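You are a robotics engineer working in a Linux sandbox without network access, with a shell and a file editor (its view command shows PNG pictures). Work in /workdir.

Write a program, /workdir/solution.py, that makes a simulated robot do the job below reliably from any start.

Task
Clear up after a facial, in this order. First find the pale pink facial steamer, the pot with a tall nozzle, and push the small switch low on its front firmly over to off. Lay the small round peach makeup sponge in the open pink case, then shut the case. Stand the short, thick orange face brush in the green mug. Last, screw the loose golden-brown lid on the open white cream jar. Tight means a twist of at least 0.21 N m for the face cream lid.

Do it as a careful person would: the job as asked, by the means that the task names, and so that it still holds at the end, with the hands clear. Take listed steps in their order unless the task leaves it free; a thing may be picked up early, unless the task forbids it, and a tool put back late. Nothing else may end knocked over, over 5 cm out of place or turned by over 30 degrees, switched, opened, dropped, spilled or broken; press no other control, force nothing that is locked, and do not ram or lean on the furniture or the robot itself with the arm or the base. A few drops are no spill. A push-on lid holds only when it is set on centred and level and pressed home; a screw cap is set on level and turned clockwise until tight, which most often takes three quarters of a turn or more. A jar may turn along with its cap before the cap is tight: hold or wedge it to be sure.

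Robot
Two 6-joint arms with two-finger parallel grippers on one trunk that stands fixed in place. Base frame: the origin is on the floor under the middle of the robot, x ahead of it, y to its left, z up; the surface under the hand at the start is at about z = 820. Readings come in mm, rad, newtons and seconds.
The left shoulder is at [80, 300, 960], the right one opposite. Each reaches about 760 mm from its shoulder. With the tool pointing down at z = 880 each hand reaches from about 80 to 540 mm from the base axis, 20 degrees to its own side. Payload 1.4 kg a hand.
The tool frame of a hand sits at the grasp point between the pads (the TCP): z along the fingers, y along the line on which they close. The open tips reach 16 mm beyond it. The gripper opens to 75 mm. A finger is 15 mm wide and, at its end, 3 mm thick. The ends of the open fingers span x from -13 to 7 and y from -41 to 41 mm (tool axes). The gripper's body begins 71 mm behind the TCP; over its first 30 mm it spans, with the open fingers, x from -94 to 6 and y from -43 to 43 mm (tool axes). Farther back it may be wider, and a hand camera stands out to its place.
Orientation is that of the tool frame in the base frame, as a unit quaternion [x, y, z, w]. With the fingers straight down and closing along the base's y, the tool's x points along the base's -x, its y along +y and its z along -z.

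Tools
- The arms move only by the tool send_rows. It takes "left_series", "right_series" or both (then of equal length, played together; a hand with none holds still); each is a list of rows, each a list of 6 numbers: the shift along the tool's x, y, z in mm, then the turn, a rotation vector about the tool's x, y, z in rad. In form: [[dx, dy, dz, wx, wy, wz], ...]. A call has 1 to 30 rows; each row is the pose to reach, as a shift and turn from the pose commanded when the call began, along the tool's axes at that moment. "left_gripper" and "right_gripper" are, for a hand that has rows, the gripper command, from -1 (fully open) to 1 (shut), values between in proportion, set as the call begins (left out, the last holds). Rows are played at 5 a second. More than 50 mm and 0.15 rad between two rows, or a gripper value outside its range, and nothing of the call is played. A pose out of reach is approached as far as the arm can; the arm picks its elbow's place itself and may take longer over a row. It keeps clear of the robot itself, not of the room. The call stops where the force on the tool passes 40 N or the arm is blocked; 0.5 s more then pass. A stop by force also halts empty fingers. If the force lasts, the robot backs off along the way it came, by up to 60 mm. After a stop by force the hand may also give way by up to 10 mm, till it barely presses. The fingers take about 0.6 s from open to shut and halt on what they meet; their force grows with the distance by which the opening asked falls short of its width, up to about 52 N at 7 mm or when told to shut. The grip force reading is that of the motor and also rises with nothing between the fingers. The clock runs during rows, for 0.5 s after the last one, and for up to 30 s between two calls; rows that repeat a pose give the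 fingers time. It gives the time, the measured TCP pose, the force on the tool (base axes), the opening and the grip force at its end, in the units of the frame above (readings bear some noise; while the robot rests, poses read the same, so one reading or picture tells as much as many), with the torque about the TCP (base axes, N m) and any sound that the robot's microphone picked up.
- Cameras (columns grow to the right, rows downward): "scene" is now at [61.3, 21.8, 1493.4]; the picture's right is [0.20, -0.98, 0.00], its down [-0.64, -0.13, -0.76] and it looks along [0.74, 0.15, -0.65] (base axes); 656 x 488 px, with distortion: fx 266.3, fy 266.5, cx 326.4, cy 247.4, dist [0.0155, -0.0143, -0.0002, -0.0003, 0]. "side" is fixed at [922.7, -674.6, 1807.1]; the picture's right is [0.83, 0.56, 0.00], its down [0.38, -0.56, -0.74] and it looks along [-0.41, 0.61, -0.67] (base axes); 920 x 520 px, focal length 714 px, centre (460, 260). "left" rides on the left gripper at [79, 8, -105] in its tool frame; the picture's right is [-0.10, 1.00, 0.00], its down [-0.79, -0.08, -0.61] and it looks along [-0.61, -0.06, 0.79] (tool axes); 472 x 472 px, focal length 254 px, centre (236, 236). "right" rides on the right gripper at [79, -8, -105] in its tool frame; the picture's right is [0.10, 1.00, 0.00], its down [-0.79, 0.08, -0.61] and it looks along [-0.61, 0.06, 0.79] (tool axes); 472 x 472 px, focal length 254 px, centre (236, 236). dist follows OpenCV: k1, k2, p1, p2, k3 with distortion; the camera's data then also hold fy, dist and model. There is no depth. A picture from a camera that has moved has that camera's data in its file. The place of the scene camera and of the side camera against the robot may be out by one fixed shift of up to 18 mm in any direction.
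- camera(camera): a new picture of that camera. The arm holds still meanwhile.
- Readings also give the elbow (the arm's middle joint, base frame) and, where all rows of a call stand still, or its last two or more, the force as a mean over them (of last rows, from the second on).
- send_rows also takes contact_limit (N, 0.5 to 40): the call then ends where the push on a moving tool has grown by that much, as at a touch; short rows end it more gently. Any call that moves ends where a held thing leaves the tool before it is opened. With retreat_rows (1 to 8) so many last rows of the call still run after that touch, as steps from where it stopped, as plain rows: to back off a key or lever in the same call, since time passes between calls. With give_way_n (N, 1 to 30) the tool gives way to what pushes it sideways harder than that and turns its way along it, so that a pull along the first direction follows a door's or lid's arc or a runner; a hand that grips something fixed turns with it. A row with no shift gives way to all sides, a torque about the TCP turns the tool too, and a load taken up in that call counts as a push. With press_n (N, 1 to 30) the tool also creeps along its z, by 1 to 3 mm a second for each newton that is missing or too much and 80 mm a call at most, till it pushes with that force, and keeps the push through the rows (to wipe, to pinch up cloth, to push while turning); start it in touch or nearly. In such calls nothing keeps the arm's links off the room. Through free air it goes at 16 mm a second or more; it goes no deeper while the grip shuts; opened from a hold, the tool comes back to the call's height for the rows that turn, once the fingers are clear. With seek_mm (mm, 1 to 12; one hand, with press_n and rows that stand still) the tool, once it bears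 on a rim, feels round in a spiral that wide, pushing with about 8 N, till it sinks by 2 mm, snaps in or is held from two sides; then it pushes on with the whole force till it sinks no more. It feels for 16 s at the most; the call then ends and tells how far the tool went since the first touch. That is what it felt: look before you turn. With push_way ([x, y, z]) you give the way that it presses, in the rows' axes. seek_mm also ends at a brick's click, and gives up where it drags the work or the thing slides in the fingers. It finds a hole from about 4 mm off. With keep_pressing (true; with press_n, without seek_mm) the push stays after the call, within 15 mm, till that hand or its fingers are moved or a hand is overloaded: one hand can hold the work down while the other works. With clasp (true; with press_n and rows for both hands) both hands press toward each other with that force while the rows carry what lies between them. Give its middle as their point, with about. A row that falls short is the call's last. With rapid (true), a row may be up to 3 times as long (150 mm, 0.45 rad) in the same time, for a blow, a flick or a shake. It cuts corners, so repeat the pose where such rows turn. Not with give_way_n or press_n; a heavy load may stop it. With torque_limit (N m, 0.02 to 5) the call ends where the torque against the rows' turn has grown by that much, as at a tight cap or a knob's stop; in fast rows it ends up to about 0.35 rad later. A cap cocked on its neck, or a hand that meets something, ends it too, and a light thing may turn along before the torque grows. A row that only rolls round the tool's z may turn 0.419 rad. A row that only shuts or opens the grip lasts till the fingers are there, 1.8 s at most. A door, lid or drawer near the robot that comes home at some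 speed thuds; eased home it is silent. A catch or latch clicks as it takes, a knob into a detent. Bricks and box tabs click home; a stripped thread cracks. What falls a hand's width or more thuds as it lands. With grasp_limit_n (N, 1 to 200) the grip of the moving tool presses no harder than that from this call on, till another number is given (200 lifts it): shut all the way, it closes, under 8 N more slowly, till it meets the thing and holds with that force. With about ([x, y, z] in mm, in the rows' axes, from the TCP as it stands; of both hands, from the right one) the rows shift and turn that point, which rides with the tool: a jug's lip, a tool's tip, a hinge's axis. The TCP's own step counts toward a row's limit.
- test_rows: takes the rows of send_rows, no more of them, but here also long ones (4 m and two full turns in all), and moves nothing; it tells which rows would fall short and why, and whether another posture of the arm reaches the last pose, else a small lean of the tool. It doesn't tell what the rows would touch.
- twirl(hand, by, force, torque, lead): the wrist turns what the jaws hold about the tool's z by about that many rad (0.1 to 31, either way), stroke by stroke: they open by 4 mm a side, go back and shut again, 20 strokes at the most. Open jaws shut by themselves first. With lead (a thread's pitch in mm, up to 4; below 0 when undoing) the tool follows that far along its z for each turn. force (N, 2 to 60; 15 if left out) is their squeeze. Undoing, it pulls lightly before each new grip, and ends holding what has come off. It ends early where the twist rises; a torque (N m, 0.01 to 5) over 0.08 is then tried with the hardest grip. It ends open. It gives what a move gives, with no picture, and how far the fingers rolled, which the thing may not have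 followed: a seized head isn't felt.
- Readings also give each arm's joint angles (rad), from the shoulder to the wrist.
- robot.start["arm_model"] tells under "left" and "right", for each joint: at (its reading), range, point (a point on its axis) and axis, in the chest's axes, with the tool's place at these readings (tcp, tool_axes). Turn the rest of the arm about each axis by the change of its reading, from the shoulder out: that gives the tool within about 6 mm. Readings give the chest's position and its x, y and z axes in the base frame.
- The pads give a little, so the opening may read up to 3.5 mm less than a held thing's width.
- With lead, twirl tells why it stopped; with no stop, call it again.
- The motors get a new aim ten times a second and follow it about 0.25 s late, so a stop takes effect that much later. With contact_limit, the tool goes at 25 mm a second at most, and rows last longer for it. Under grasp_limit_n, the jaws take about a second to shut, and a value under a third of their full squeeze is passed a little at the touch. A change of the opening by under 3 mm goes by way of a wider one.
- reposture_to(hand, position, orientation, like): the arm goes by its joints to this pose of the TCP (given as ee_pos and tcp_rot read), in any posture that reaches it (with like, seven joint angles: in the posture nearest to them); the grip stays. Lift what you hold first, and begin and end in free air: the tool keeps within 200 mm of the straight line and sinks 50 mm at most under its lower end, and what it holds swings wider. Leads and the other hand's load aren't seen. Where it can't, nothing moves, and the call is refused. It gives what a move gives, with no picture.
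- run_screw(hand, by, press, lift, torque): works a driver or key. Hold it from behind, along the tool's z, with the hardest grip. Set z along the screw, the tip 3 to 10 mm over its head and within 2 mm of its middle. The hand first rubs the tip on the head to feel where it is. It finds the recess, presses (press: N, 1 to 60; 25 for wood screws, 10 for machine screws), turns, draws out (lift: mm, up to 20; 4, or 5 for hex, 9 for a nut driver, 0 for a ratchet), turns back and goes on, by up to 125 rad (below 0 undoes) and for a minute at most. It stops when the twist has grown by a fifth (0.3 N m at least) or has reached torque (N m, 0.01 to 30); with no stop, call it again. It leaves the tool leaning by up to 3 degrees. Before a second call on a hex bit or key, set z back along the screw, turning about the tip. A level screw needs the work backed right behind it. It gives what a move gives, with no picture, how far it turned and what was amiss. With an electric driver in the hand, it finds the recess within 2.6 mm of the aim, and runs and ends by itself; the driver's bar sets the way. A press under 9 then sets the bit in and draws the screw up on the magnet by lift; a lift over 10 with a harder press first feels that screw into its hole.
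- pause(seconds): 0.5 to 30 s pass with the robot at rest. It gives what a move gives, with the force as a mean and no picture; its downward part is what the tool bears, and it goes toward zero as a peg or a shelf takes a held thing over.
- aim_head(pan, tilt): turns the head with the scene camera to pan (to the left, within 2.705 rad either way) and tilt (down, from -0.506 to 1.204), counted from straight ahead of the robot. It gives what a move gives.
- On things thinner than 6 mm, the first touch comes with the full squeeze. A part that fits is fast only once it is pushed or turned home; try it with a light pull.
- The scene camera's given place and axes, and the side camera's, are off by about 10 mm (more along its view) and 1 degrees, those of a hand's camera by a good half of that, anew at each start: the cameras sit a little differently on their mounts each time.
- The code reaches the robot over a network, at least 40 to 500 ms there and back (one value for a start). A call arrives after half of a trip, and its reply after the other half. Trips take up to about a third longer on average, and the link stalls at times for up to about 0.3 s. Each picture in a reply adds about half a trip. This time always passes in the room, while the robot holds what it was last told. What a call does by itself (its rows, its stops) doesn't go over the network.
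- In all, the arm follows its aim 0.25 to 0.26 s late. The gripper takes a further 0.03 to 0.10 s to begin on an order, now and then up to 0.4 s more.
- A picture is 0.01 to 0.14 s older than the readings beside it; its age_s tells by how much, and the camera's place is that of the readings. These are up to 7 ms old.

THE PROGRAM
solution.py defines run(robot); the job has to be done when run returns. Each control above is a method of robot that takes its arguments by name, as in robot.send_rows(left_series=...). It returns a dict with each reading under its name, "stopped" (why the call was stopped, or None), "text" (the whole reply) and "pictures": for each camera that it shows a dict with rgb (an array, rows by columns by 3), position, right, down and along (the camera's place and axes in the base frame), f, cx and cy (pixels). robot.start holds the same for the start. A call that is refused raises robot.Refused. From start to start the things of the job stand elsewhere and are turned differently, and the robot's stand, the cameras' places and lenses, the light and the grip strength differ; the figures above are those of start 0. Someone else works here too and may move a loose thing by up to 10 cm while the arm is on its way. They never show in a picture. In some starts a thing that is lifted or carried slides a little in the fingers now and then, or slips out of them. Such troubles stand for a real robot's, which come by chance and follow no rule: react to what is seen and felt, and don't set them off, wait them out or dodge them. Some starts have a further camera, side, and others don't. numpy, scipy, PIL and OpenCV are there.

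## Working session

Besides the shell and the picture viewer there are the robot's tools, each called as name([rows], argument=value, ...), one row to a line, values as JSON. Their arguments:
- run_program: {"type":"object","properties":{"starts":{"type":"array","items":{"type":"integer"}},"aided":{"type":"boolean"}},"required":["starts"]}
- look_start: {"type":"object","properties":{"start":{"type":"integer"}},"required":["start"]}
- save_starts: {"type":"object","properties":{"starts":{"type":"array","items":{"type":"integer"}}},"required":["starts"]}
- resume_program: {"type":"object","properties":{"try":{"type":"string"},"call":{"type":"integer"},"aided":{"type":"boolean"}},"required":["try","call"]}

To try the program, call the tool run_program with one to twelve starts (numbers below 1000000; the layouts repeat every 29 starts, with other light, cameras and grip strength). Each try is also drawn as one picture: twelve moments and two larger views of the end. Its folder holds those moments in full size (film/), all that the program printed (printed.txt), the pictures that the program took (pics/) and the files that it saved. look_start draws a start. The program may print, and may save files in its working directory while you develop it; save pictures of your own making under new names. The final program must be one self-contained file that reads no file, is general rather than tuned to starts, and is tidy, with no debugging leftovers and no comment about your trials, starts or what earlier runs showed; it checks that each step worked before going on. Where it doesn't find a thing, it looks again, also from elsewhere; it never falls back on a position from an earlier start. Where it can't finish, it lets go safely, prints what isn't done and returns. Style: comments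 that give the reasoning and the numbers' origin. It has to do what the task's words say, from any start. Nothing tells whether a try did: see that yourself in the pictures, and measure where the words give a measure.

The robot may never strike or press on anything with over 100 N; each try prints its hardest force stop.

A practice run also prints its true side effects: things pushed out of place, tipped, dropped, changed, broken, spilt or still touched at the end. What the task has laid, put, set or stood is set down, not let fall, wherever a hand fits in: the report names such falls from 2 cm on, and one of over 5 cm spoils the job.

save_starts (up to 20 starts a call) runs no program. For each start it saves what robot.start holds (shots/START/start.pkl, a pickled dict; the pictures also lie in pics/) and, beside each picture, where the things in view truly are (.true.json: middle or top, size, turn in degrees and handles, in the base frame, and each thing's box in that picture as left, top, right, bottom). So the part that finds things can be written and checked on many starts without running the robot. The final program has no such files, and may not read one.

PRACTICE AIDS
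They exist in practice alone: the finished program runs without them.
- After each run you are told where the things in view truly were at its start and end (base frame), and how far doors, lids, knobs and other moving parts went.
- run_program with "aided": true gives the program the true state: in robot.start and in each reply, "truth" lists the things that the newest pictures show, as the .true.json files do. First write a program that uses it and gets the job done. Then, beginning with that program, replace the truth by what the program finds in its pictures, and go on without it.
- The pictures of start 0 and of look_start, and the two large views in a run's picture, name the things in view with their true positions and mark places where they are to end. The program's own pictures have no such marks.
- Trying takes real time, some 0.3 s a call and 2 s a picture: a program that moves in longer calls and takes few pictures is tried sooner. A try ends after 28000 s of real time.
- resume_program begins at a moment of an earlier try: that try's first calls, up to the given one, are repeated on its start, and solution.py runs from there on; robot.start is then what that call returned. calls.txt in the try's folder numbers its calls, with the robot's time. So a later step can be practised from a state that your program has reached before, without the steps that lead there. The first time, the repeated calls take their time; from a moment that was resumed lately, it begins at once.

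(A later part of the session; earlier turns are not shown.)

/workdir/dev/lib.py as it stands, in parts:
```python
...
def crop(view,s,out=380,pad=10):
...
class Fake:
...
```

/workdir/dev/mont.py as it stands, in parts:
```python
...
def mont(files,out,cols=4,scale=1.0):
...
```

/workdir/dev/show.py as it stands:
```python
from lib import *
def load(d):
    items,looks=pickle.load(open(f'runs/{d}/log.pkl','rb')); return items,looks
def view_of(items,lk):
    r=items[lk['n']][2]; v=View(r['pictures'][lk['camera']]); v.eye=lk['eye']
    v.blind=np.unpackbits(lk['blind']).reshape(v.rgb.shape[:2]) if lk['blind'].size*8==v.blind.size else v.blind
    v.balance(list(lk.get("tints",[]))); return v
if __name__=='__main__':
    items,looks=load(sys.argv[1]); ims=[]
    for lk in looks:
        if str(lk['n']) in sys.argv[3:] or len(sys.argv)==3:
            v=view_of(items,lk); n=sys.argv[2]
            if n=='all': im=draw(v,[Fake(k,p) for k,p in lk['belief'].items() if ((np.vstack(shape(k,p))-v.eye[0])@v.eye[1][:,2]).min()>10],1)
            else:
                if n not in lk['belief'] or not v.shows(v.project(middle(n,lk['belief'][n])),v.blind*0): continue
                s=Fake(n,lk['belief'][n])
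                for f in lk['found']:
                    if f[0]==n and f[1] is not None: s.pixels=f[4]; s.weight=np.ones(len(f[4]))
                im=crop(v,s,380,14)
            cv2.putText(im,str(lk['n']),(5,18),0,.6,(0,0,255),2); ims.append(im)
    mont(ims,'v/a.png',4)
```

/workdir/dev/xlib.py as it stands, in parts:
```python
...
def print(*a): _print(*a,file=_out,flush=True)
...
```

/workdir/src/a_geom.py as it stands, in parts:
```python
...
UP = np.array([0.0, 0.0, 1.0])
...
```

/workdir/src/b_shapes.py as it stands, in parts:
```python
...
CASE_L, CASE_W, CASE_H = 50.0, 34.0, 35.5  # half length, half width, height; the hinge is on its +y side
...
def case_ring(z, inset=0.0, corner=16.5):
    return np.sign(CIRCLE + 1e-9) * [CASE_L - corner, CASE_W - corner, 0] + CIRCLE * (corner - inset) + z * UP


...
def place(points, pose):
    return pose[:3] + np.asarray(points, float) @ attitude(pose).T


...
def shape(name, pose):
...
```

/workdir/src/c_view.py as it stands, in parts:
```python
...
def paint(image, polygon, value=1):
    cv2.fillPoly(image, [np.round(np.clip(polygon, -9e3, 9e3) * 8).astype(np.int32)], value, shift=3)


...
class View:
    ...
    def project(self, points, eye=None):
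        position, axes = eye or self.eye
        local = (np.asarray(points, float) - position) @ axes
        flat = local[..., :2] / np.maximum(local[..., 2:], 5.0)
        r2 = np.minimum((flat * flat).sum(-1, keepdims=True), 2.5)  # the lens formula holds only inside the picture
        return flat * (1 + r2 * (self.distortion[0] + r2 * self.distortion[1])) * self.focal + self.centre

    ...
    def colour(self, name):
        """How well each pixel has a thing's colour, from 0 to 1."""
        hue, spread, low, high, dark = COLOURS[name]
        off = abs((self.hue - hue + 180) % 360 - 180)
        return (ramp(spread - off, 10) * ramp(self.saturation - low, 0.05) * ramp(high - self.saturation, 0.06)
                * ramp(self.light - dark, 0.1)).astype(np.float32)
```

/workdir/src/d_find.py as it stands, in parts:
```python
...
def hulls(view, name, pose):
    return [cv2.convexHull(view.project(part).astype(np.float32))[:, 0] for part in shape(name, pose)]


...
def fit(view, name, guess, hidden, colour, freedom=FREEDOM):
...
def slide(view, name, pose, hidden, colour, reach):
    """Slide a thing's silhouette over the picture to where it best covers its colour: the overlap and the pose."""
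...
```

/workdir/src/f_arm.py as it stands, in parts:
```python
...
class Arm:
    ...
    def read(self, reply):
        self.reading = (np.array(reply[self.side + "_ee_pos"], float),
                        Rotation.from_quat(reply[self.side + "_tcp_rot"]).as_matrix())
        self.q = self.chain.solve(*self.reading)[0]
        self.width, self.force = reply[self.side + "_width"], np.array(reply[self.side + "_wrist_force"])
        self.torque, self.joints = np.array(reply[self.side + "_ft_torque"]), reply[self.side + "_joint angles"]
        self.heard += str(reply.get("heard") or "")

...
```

```bash
cd /workdir && sed -n '/stow_sponge/,$p' runs/020_start10/out.txt | grep -v settle | cut -c1-150 | tail -22 | head -16; grep -h " lid \|=====\|!!!\|tighten" runs/020_start9/out.txt | sed -n '/screw_lid/,$p' | grep -v look | sed -E 's/\[ *[0-9.]+ +[0-9.]+ +([0-9.]+) *\]/z\1/' | cut -c1-150 | tail -20; grep -h tighten runs/020*/out.txt; cat > dev/c12.py <<'E'
from show import *
ims=[]
for d in sys.argv[1:]:
    items,looks=load(d); L=open(f'runs/{d}/out.txt').read().split('\n')
    for i,l in enumerate(L):
        if 'sponge_inside' in l:
            n=int([x for x in L[:i] if ' look ' in x][-1].split()[0][1:]); lk=[k for k in looks if k['n']==n][0]; v=view_of(items,lk); case=lk['belief']['case']
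            walls=np.zeros_like(v.blind); paint(walls, hulls(v, "case", case)[0]); paint(walls, v.project(place(case_ring(CASE_H, 4), case)), 0)
            hid=v.blind|walls; col=v.colour('sponge')*(hid==0); near=np.append(case[:3] + 3 * UP, np.zeros(4))
            o,p=slide(v,'sponge',near,hid,col,25); s=fit(v,'sponge',p,hid,col,np.array([30, 30, 15, 0.2, 0.2, 0.01, 0.01]))
            print(d,n,round(o,2),s and (round(s.overlap,2),round(s.support,2),(s.pose-near)[:5],shape('sponge',s.pose)[0][:,2].max().round(1)))
            ims.append(crop(v,s or Fake('sponge',near),250,30)); v.rgb=np.dstack([col*255]*3); ims.append(crop(v,s or Fake('sponge',near),250,30))
mont(ims,'v/a.png',6)
E
python3 dev/c12.py 020_start10 020_start7 020_start8 020_start9 020_start11 019_start5
```

```text
#51 travel right [ 402.3 -180.4  979.7] q [ 19.  79.  79. -20.   0.   0.] lean 20
#53 look right ('case',) sponge:0.98/0.96 brush:0.88/0.99/0.3 case:0.98/0.86/0.9 jar:0.85/0.85/0.4 lid:0.95/1.00/0.5
    held [ 0.4 -0.   7.8] [-35.5   0.3] w 40.0
#53 travel right [ 456.9 -162.8  895. ] q [ 18.  62.  74. -28.   9.  30.] lean 18
#55 look right ('case',) sponge:- case:0.99/0.90/1.4 jar:- lid:0.96/1.00/1.2 switch:0.77/0.60/1.3
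    held [ 0.4 -0.   7.8] [-35.5   0.3] w 40.0
#59 look right ('case',) sponge:- case:0.99/0.83/0.1 jar:- lid:0.90/1.00/0.2 switch:-
    held [ 0.4 -0.   7.8] [-35.5   0.3] w 40.0
#64 travel right [ 438.2 -168.3  977.8] q [22. 61. 55. -3. -1. 27.] lean 10
#66 look right ('case',) case:0.96/0.97/0.2 switch:0.89/0.65/0.4
    sponge_inside -> False
!!!!! #66 Lost('the sponge is not where it was expected') ['stow_sponge']
#68 travel right [ 438.  -168.3  977.8] q [22. 61. 55. -3. -1. 27.] lean 10
#70 look right ('case',) sponge:- case:0.95/0.91/0.2 switch:0.90/0.65/0.3
    sponge_inside -> False
#71 travel right [ 360.  -299.9 1030. ] q [-0. 84. 73. -0.  0.  0.] lean 12
#142 lid None z857.5 F [-6.5  1.5  0.2] Tz 0.01 w 60.3 [(476, 212, 866, -70, 0), (476, 212, 843, 151, 0)] 139
#143 lid 10.0 z855.5 F [ 4.5 -0.2  8.6] Tz 0.13 w 60.3 [(475, 212, 865, -124, 1), (475, 212, 844, 151, 1)] 85
#144 lid 14.0 z853.9 F [ 2.  -0.6 11.4] Tz 0.09 w 60.3 [(474, 212, 865, -179, 1), (475, 212, 844, 150, 1)] 31
#145 lid 0.0 z857.1 F [-0.2 -0.2 -0.8] Tz 0.02 w 60.3 [(473, 212, 865, -180, 1), (474, 212, 844, 150, 1)] 30
#163 lid 20.0 z853.9 F [ 1.2 -0.7 18. ] Tz 0.09 w 57.5 [(474, 212, 864, 166, 0), (474, 212, 843, 149, 0)] 17
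#164 lid 20.0 z853.6 F [-1.9  0.6 16.9] Tz 0.11 w 57.5 [(474, 212, 864, 151, 0), (474, 212, 843, 149, 0)] 2
#165 lid 20.0 z853.6 F [ 1.4 -0.3 18. ] Tz 0.12 w 57.5 [(474, 212, 864, 136, 0), (474, 212, 843, 148, 0)] 348
#166 lid 20.0 z853.5 F [ 1.1  0.1 17.4] Tz 0.24 w 57.5 [(473, 213, 864, 121, 0), (473, 213, 843, 145, 0)] 336
#167 lid 38.0 z844.6 F [-1.5  0.4 27.4] Tz 0.21 w 57.5 [(472, 215, 864, 107, 1), (472, 215, 843, 137, 1)] 330
#168 lid 38.0 z844.6 F [ 0.7  0.7 27.7] Tz 0.23 w 57.5 [(472, 218, 864, 92, 0), (472, 218, 843, 124, 0)] 328
#169 lid 38.0 z844.4 F [ 1.4  1.3 28.9] Tz 0.27 w 57.5 [(474, 220, 864, 77, 0), (474, 220, 843, 110, 0)] 327
#170 lid 0.0 z858.8 F [ 1.4  0.5 -0.1] Tz 0.07 w 57.5 [(473, 218, 864, 76, 1), (473, 218, 844, 108, 1)] 328
    tighten -> 0.2
!!!!! #173 Trouble('the jar turns along at 0.20 N m') ['screw_lid']
#187 lid 20.0 z852.3 F [ 0.7  0.1 18.1] Tz 0.17 w 58.5 [(472, 222, 864, 62, 0), (472, 222, 843, 94, 0)] 328
#188 lid 38.0 z843.6 F [ 1.6  0.1 28.9] Tz 0.37 w 58.5 [(467, 223, 864, 47, 0), (467, 223, 843, 80, 0)] 327
#189 lid 38.0 z843.2 F [ 0.1  0.1 28.6] Tz 0.3 w 58.2 [(462, 227, 864, 31, 0), (462, 227, 843, 64, 0)] 327
#190 lid 38.0 z843.1 F [-0.2  0.6 28.7] Tz 0.26 w 58.0 [(459, 231, 864, 16, 0), (459, 231, 843, 48, 0)] 328
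#191 lid 0.0 z856.4 F [-0.7  0.4  0.7] Tz 0.06 w 58.0 [(461, 231, 864, 15, 0), (461, 231, 843, 47, 0)] 328
    tighten -> 0.23
    tighten -> 0.21
    tighten -> 0.27
    tighten -> 0.265
    tighten -> 0.2
    tighten -> 0.23
020_start10 66 0.48 (0.47, np.float64(0.51), array([-2.16, -1.72,  1.67,  0.01,  0.03]), np.float64(851.9))
020_start10 70 0.51 (0.49, np.float64(0.52), array([-2.81, -2.56,  3.07, -0.01,  0.05]), np.float64(853.4))
020_start7 58 0.96 (0.97, np.float64(0.95), array([-0.46, -2.63,  3.33, -0.01,  0.02]), np.float64(854.1))
020_start8 64 0.99 (0.98, np.float64(0.95), array([-1.42,  0.07,  3.13,  0.02, -0.01]), np.float64(854.0))
020_start9 66 0.98 (0.98, np.float64(0.98), array([ 4.9 , -6.61,  0.03, -0.1 , -0.03]), np.float64(850.8))
020_start11 71 0.94 (0.94, np.float64(0.79), array([ 1.71,  1.69, -0.25,  0.07, -0.05]), np.float64(850.3))
019_start5 59 0.97 (0.97, np.float64(0.94), array([-0.32,  0.47,  3.49,  0.02,  0.01]), np.float64(854.1))
```

View /workdir/v/a.png

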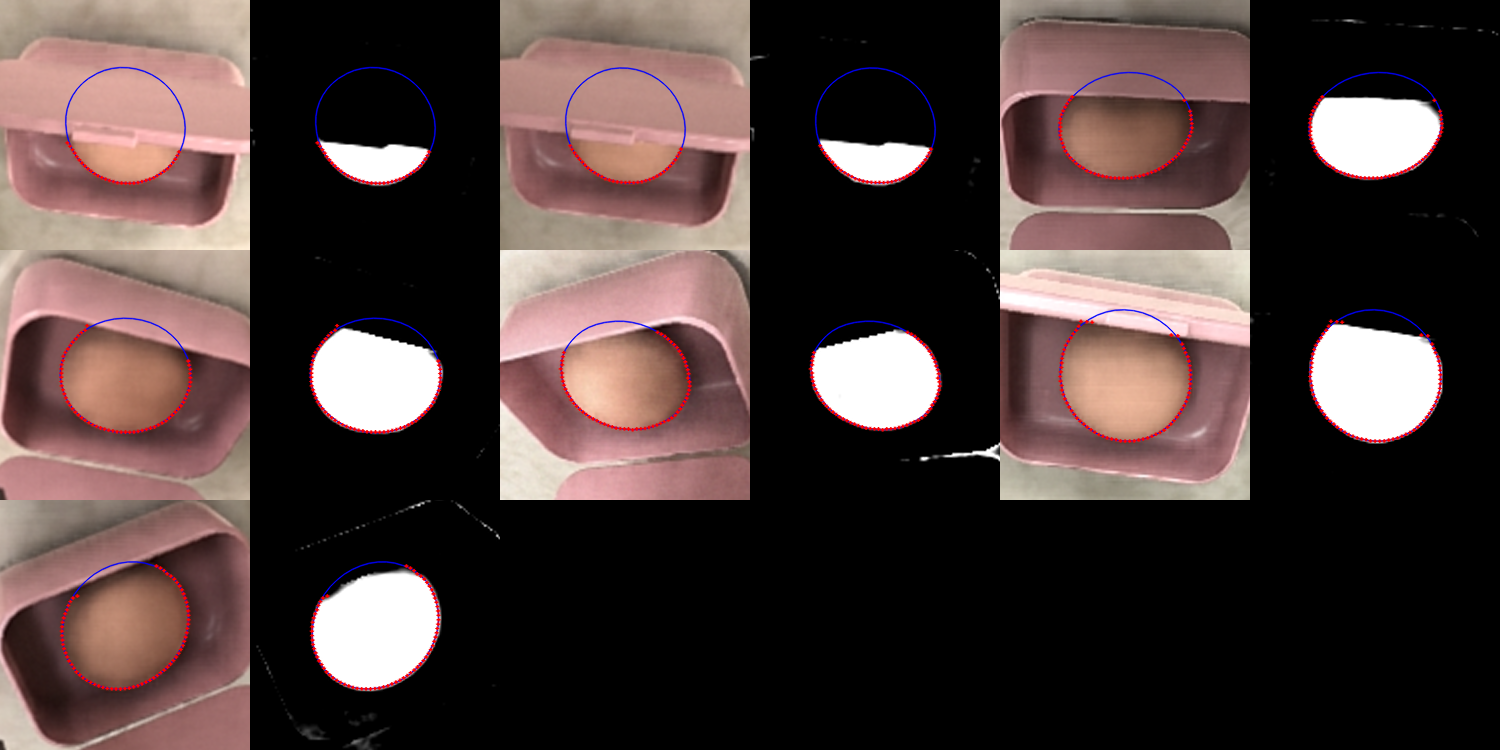

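```bash
cd /workdir && cat > dev/c13.py <<'E'
import re,glob,sys,numpy as np
rows=[]
for f in sorted(sum([glob.glob(f'runs/{p}*/out.txt') for p in sys.argv[1:]],[])):
    rel0=None; o=[]
    for l in open(f):
        m=re.match(r'#\d+ lid (\S+) \[(.*?)\] F \[(.*?)\] Tz (\S+) w \S+ .* (\d+)$',l.strip())
        if not m: continue
        if m[1]=='None': rel0=last=int(m[5]); tot=0; continue
        rel=int(m[5]); tot+=(last-rel+20)%360-20; last=rel
        N=float(m[1]); F=[float(x) for x in m[3].split()]; p=[float(x) for x in m[2].split()]
        if N>0: rows.append((tot,N,F[2],float(m[4]))); o.append(f'{tot}:{m[4]}'+(f'({F[2]:.0f})' if N>25 else ''))
    if o: print(f.split('/')[1][1:],'r%.0f'%np.hypot(p[0]-60,p[1]-300),' '.join(o))
r=np.array(rows)
for N in (10,14,20):
    k=(r[:,1]==N)&(r[:,0]<142); print(N,k.sum(),r[k,3].mean().round(3),r[k,3].std().round(3))
for a in range(140,180,4):
    k=(r[:,0]>=a)&(r[:,0]<a+4)
    if k.any(): print(a+1.5,k.sum(),r[k,3].mean().round(3),r[k,3].std().round(3),r[k,2].mean().round())
E
python3 dev/c13.py 017 018 019 020
```

```text
17_start0 r398 39:0.08 93:0.07 107:0.1 123:0.07 136:0.04 151:0.03 156:0.11 160:0.16 172:0.31(33) 173:0.23(32) 173:0.36(32)
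18_start15 r384 43:0.11 87:0.08 14:0.07 29:0.07 44:0.1 59:0.07 72:0.14 84:0.33(34) 86:0.3(33) 87:0.3(33)
19_start0 r382 50:0.09 102:0.06 116:0.06 130:0.14 145:0.09(33) 159:0.14(34) 172:0.29(33) 174:0.32(32) 174:0.3(34)
19_start2 r387 49:0.05 100:0.08 114:0.12 128:0.05 143:0.09 158:0.15 169:0.25(32) 172:0.3(31) 173:0.31(31)
19_start3 r379 49:0.07 101:0.11 13:0.1 28:0.06 43:0.09 57:0.11 60:0.15 71:0.3(35) 72:0.34(34) 72:0.24(34)
19_start5 r357 49:0.09 98:0.07 112:0.11 127:0.08 142:0.06 157:0.12 162:0.13 163:0.24 174:0.33(32) 173:0.31(33) 174:0.33(33)
19_start6 r381 48:0.11 97:0.12 14:0.1 29:0.08 44:0.06 59:0.1 65:0.17 77:0.32(32) 77:0.29(33) 78:0.31(33)
20_start11 r391 42:0.1 90:0.05 14:0.1 29:0.09 44:0.07 58:0.06 67:0.12 71:0.18 81:0.18(32) 81:0.17(31) 82:0.35(32)
20_start7 r379 53:0.09 107:0.04 14:0.06 29:0.09 43:0.06 56:0.16 66:0.39(31) 67:0.31(32) 67:0.33(32)
20_start8 r362 54:0.11 108:0.09 122:0.07 137:0.12 152:0.12 160:0.17 167:0.22(30) 169:0.32(31) 170:0.31(30)
20_start9 r385 54:0.13 108:0.09 122:0.09 137:0.11 151:0.12 163:0.24 169:0.21(27) 171:0.23(28) 172:0.27(29) 171:0.17 172:0.37(29) 172:0.3(29) 171:0.26(29)
10 11 0.094 0.021
14 11 0.078 0.023
20 38 0.095 0.034
141.5 2 0.075 0.015 17.0
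145.5 1 0.09 0.0 33.0
149.5 2 0.075 0.045 18.0
153.5 1 0.12 0.0 17.0
157.5 4 0.13 0.016 21.0
161.5 5 0.188 0.044 18.0
165.5 1 0.22 0.0 30.0
169.5 7 0.25 0.049 28.0
173.5 14 0.309 0.033 32.0
```

```bash
cd /workdir && ls && wc -l src/*.py && cat build.sh
```

```text
all.txt
build.sh
dev
dump.py
dump2.py
pics
runs
shots
solution.py
src
start0
tr.py
v
  136 src/a_geom.py
   73 src/b_shapes.py
  101 src/c_view.py
  252 src/d_find.py
   96 src/e_belief.py
  191 src/f_arm.py
  137 src/g_room.py
  237 src/h_bench.py
  135 src/i_hands.py
  198 src/j_steps.py
  182 src/k_lid.py
   55 src/l_job.py
 1793 total
#!/bin/bash
# usage: build.sh [dev files...]  (no arguments: the final program)
cd /workdir
python3 - "$@" <<'P'
import glob,sys
parts=[open(f).read().strip('\n') for f in sorted(glob.glob('src/[a-z]_*.py'))]
if sys.argv[1:]: parts+=[open('dev/wrap.py').read()]+[open(f).read() for f in sys.argv[1:]]
open('solution.py','w').write('\n\n\n'.join(parts)+'\n')
P
python3 -c "import ast;ast.parse(open('solution.py').read())"
```

```bash
cd /workdir && cat src/a_geom.py src/b_shapes.py
```

```text
"""Clear up after a facial: steamer off, sponge into its case, case shut, brush into the mug, lid onto the jar.

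The scene camera finds the things roughly.  Every picture, the hand cameras' too, is matched against the things'
outlines, and a Kalman filter learns from these matches both where the things stand and how far the cameras and
joints are off their readings.  All planning is done in that corrected frame.  Units are mm, rad and newtons.
"""
import math
from collections import namedtuple

import cv2
import numpy as np
from scipy.spatial.transform import Rotation

DEG = math.pi / 180
UP = np.array([0.0, 0.0, 1.0])
TABLE = 820.0  # the counter's height as the brief gives it; the filter absorbs what it is off by


class Trouble(Exception):
    """A step cannot be done, or did not work."""


class Lost(Trouble):
    """A thing is not where it was thought to be, in the hand or on the counter."""

    def __init__(self, name):
        super().__init__(f"the {name} is not where it was expected")
        self.name = name


# ---------------------------------------------------------------------------------------------------- geometry

def unit(v):
    v = np.asarray(v, float)
    return v / (np.linalg.norm(v, axis=-1, keepdims=True) + 1e-12)


def norm(v):
    return np.linalg.norm(v, axis=-1)


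def rot(vector):
    return Rotation.from_rotvec(np.asarray(vector, float)).as_matrix()


def rotvec(R):
    return Rotation.from_matrix(R).as_rotvec()


def heading(angle):
    return np.stack([np.cos(angle), np.sin(angle), np.zeros(np.shape(angle))], -1)


def about_z(angle):
    return rot(np.multiply.outer(angle, UP))


def tool_axes(azimuth, lean=0.0, roll=0.0):
    """Fingers down with the camera behind, rolled about their length, then leaned toward the azimuth."""
    tip = rot(np.multiply.outer(lean, [0.0, -1.0, 0.0]))
    return about_z(azimuth) @ tip @ about_z(roll) @ np.diag([-1.0, 1.0, -1.0])


def grid(*axes):
    return [g.ravel() for g in np.meshgrid(*axes, indexing="ij")]


class Chain:
    """An arm's kinematics in closed form, for any number of poses at once.

    Its own angles are: the swing of the arm's plane, the upper arm's rise, the elbow's bend, the wrist's pitch,
    the wrist's lean out of the plane, and the roll.  The last two axes meet in one point, the wrist.
    """

    def __init__(self, model, chest):
        real = [0, 1, 3, 4, 5, 6]  # the third of the seven joints is a dummy
        point, axis = np.array(model["point"])[real] + chest, unit(np.array(model["axis"])[real])
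        tcp = np.array(model["tcp"]) + chest
        axes = Rotation.from_matrix(np.array(model["tool_axes"]).T).as_matrix()
        wrist = point[5] + axis[5] * ((point[4] - point[5]) @ axis[5])
        self.foot = np.array([point[0, 0], point[0, 1], point[1, 2]])
        self.offset = norm(point[1] - self.foot)
        self.upper, self.fore, self.knuckle = norm(np.diff(np.vstack([point[1:4], wrist]), axis=0))
        self.wrist = axes.T @ (wrist - tcp)
        sign = np.sign([axis[0, 2], -1, 1, 1, axis[4, 0], axis[5, 2]])
        travel = (np.array(model["range"])[real] - np.array(model["at"])[real, None]) * sign[:, None]
        self.limits = np.sort(self.solve(tcp, axes)[0][:, None] + travel)

    def solve(self, p, R):
        """Angles for a TCP pose, and the reach that is left over (below 0 where the pose is too far)."""
        w = p + R @ self.wrist - self.foot
        swing = np.arctan2(w[..., 1], w[..., 0])
        out, x, z = heading(swing), R[..., 0], R[..., 2]
        pitch = np.arctan2((z * out).sum(-1), -z[..., 2])
        r = norm(w[..., :2]) - self.offset - self.knuckle * np.sin(pitch)
        h = w[..., 2] + self.knuckle * np.cos(pitch)
        span = np.hypot(r, h)
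        cosine = (span ** 2 - self.upper ** 2 - self.fore ** 2) / (2 * self.upper * self.fore)
        bend = np.arccos(np.clip(cosine, -1, math.cos(10 * DEG)))  # the robot does not follow to a straight elbow
        rise = np.arctan2(h, r) + np.arctan2(self.fore * np.sin(bend), self.upper + self.fore * np.cos(bend))
        hinge = out * np.cos(pitch)[..., None] + UP * np.sin(pitch)[..., None]
        lean = np.arcsin(np.clip((z * np.cross(UP, out)).sum(-1), -1, 1))
        roll = np.arctan2((x * np.cross(z, hinge)).sum(-1), -(x * hinge).sum(-1))
        q = np.stack(np.broadcast_arrays(swing, rise, bend, rise - bend - pitch, lean, roll), -1)
        return q, self.upper + self.fore - span

    def slack(self, q):
        """How far the angles are from the nearest joint stop."""
        return np.minimum(q - self.limits[:, 0], self.limits[:, 1] - q).min(-1)

    def links(self, q):
        """TCP pose, and the places of the elbow, the pitch joint and the wrist."""
        swing, rise, bend, flex, lean, roll = np.moveaxis(q, -1, 0)
        out = heading(swing)

        def in_plane(angle):
            return out * np.cos(angle)[..., None] + UP * np.sin(angle)[..., None]

        elbow = self.foot + self.offset * out + self.upper * in_plane(rise)
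        joint = elbow + self.fore * in_plane(rise - bend)
        hinge, ahead = in_plane(rise - bend - flex), in_plane(rise - bend - flex - math.pi / 2)
        wrist = joint + self.knuckle * ahead
        z = ahead * np.cos(lean)[..., None] + np.cross(UP, out) * np.sin(lean)[..., None]
        x = np.cross(z, hinge) * np.sin(roll)[..., None] - hinge * np.cos(roll)[..., None]
        R = np.stack([x, np.cross(z, x), z], -1)
        return wrist - R @ self.wrist, R, elbow, joint, wrist

    def pose(self, q):
        return self.links(np.asarray(q))[:2]

    def torques(self, q, point, force):
        """The joint torques (N m) with which a point of the tool exerts a force."""
        p, R = self.pose(np.vstack([q, q + 1e-5 * np.eye(6)]))
        spots = p + R @ point
        return (spots[1:] - spots[0]) @ force / 1e-5 / 1000


# ------------------------------------------------------------------------------------------------------ shapes
# A thing's pose is seven numbers: its foot (x, y, z), two tilts, its turn, and the angle of its hinged part.
# Its shape is a list of convex parts.  The sizes were measured in close pictures.

SPONGE_R, SPONGE_H = 26.8, 27.5
CASE_L, CASE_W, CASE_H = 50.0, 34.0, 35.5  # half length, half width, height; the hinge is on its +y side
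HINGE = np.array([0.0, 34.0, 38.0])
BRUSH = [(0, 10.5), (5, 12.3), (27, 15.5), (40, 13.8), (71, 8.0), (81, 8.3), (103, 10.6), (112, 6.1), (118, 1.8)]
MUG_R, MUG_H = 38.0, 98.0
JAR_R, JAR_H, NECK_R = 30.0, 46.2, 26.7
LID_R, LID_H = 29.9, 13.0
PIVOT = np.array([0.0, 0.0, 16.0])  # the steamer's frame sits under its rocker's axle, x pointing into the pot
CIRCLE = heading(np.linspace(0, 2 * math.pi, 48, endpoint=False))


def lathe(profile):
    """Points on a body of revolution, from (height, radius) pairs."""
    return np.vstack([r * CIRCLE + z * UP for z, r in profile])


def rounded_box(low, high, radius):
    corners = np.stack(grid(*zip(np.add(low, radius), np.subtract(high, radius))), -1)
    ball = lathe([(math.sin(a), math.cos(a)) for a in np.linspace(-1.57, 1.57, 5)])[::4]
    return (corners[:, None] + ball * radius).reshape(-1, 3)


def case_ring(z, inset=0.0, corner=16.5):
    return np.sign(CIRCLE + 1e-9) * [CASE_L - corner, CASE_W - corner, 0] + CIRCLE * (corner - inset) + z * UP


POT = lathe([(2, 53), (20, 57.5), (45, 57), (80, 54), (113, 44)]) + [82.5, -5.3, 0]
PARTS = {
    "sponge": [lathe([(SPONGE_H / 2 * (1 + np.sign(a) * abs(math.sin(a)) ** 1.1), SPONGE_R * math.cos(a) ** 1.1)
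                      for a in np.linspace(-1.5, 1.5, 15)])],
    "brush": [lathe(BRUSH[:5]), lathe(BRUSH[4:6]), lathe(BRUSH[5:])],
    "mug": [lathe([(0, 32.5), (3, 34), (MUG_H, MUG_R)])],
    "lid": [lathe([(0, LID_R), (10.3, LID_R), (11.6, LID_R - 0.4), (LID_H, 26)])],
    "jar": [lathe([(JAR_H, NECK_R)]), lathe([(36, NECK_R), (JAR_H, NECK_R)]),
            lathe([(0, 27.5), (4, JAR_R), (31, JAR_R), (35, 28)])],
    "case": [np.vstack([case_ring(0, 5.4), case_ring(6), case_ring(CASE_H)]),
             np.vstack([case_ring(36, 0.5), case_ring(40.2, 0.5)])],
    "switch": [rounded_box([-4, -10, 6], [1, 10, 25], 0.8), rounded_box([3, -34.7, -0.5], [30.5, 24, 28.5], 5)],
}
HEIGHT = {"sponge": SPONGE_H, "brush": 118, "mug": MUG_H, "lid": LID_H, "jar": JAR_H, "case": 60, "switch": 30}


def attitude(pose):
    return about_z(pose[5]) @ rot([pose[3], pose[4], 0])


def place(points, pose):
    return pose[:3] + np.asarray(points, float) @ attitude(pose).T


def swung(points, angle):
    """Points of the shut case lid, in the case's frame, once it stands open by an angle."""
    return HINGE + (np.asarray(points, float) - HINGE) @ rot([-angle, 0, 0]).T


def shape(name, pose):
    parts = list(PARTS[name])
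    if name == "case":
        parts[1] = swung(parts[1], pose[6])
    if name == "switch":
        parts[0] = PIVOT + (parts[0] - PIVOT) @ rot([0, pose[6], 0]).T
    foot, axes = pose[:3], attitude(pose)
    return [foot + part @ axes.T for part in parts]


def standing(x, y, turn=0.0, hinge=0.0):
    return np.array([x, y, TABLE, 0.0, 0.0, turn, hinge])
```

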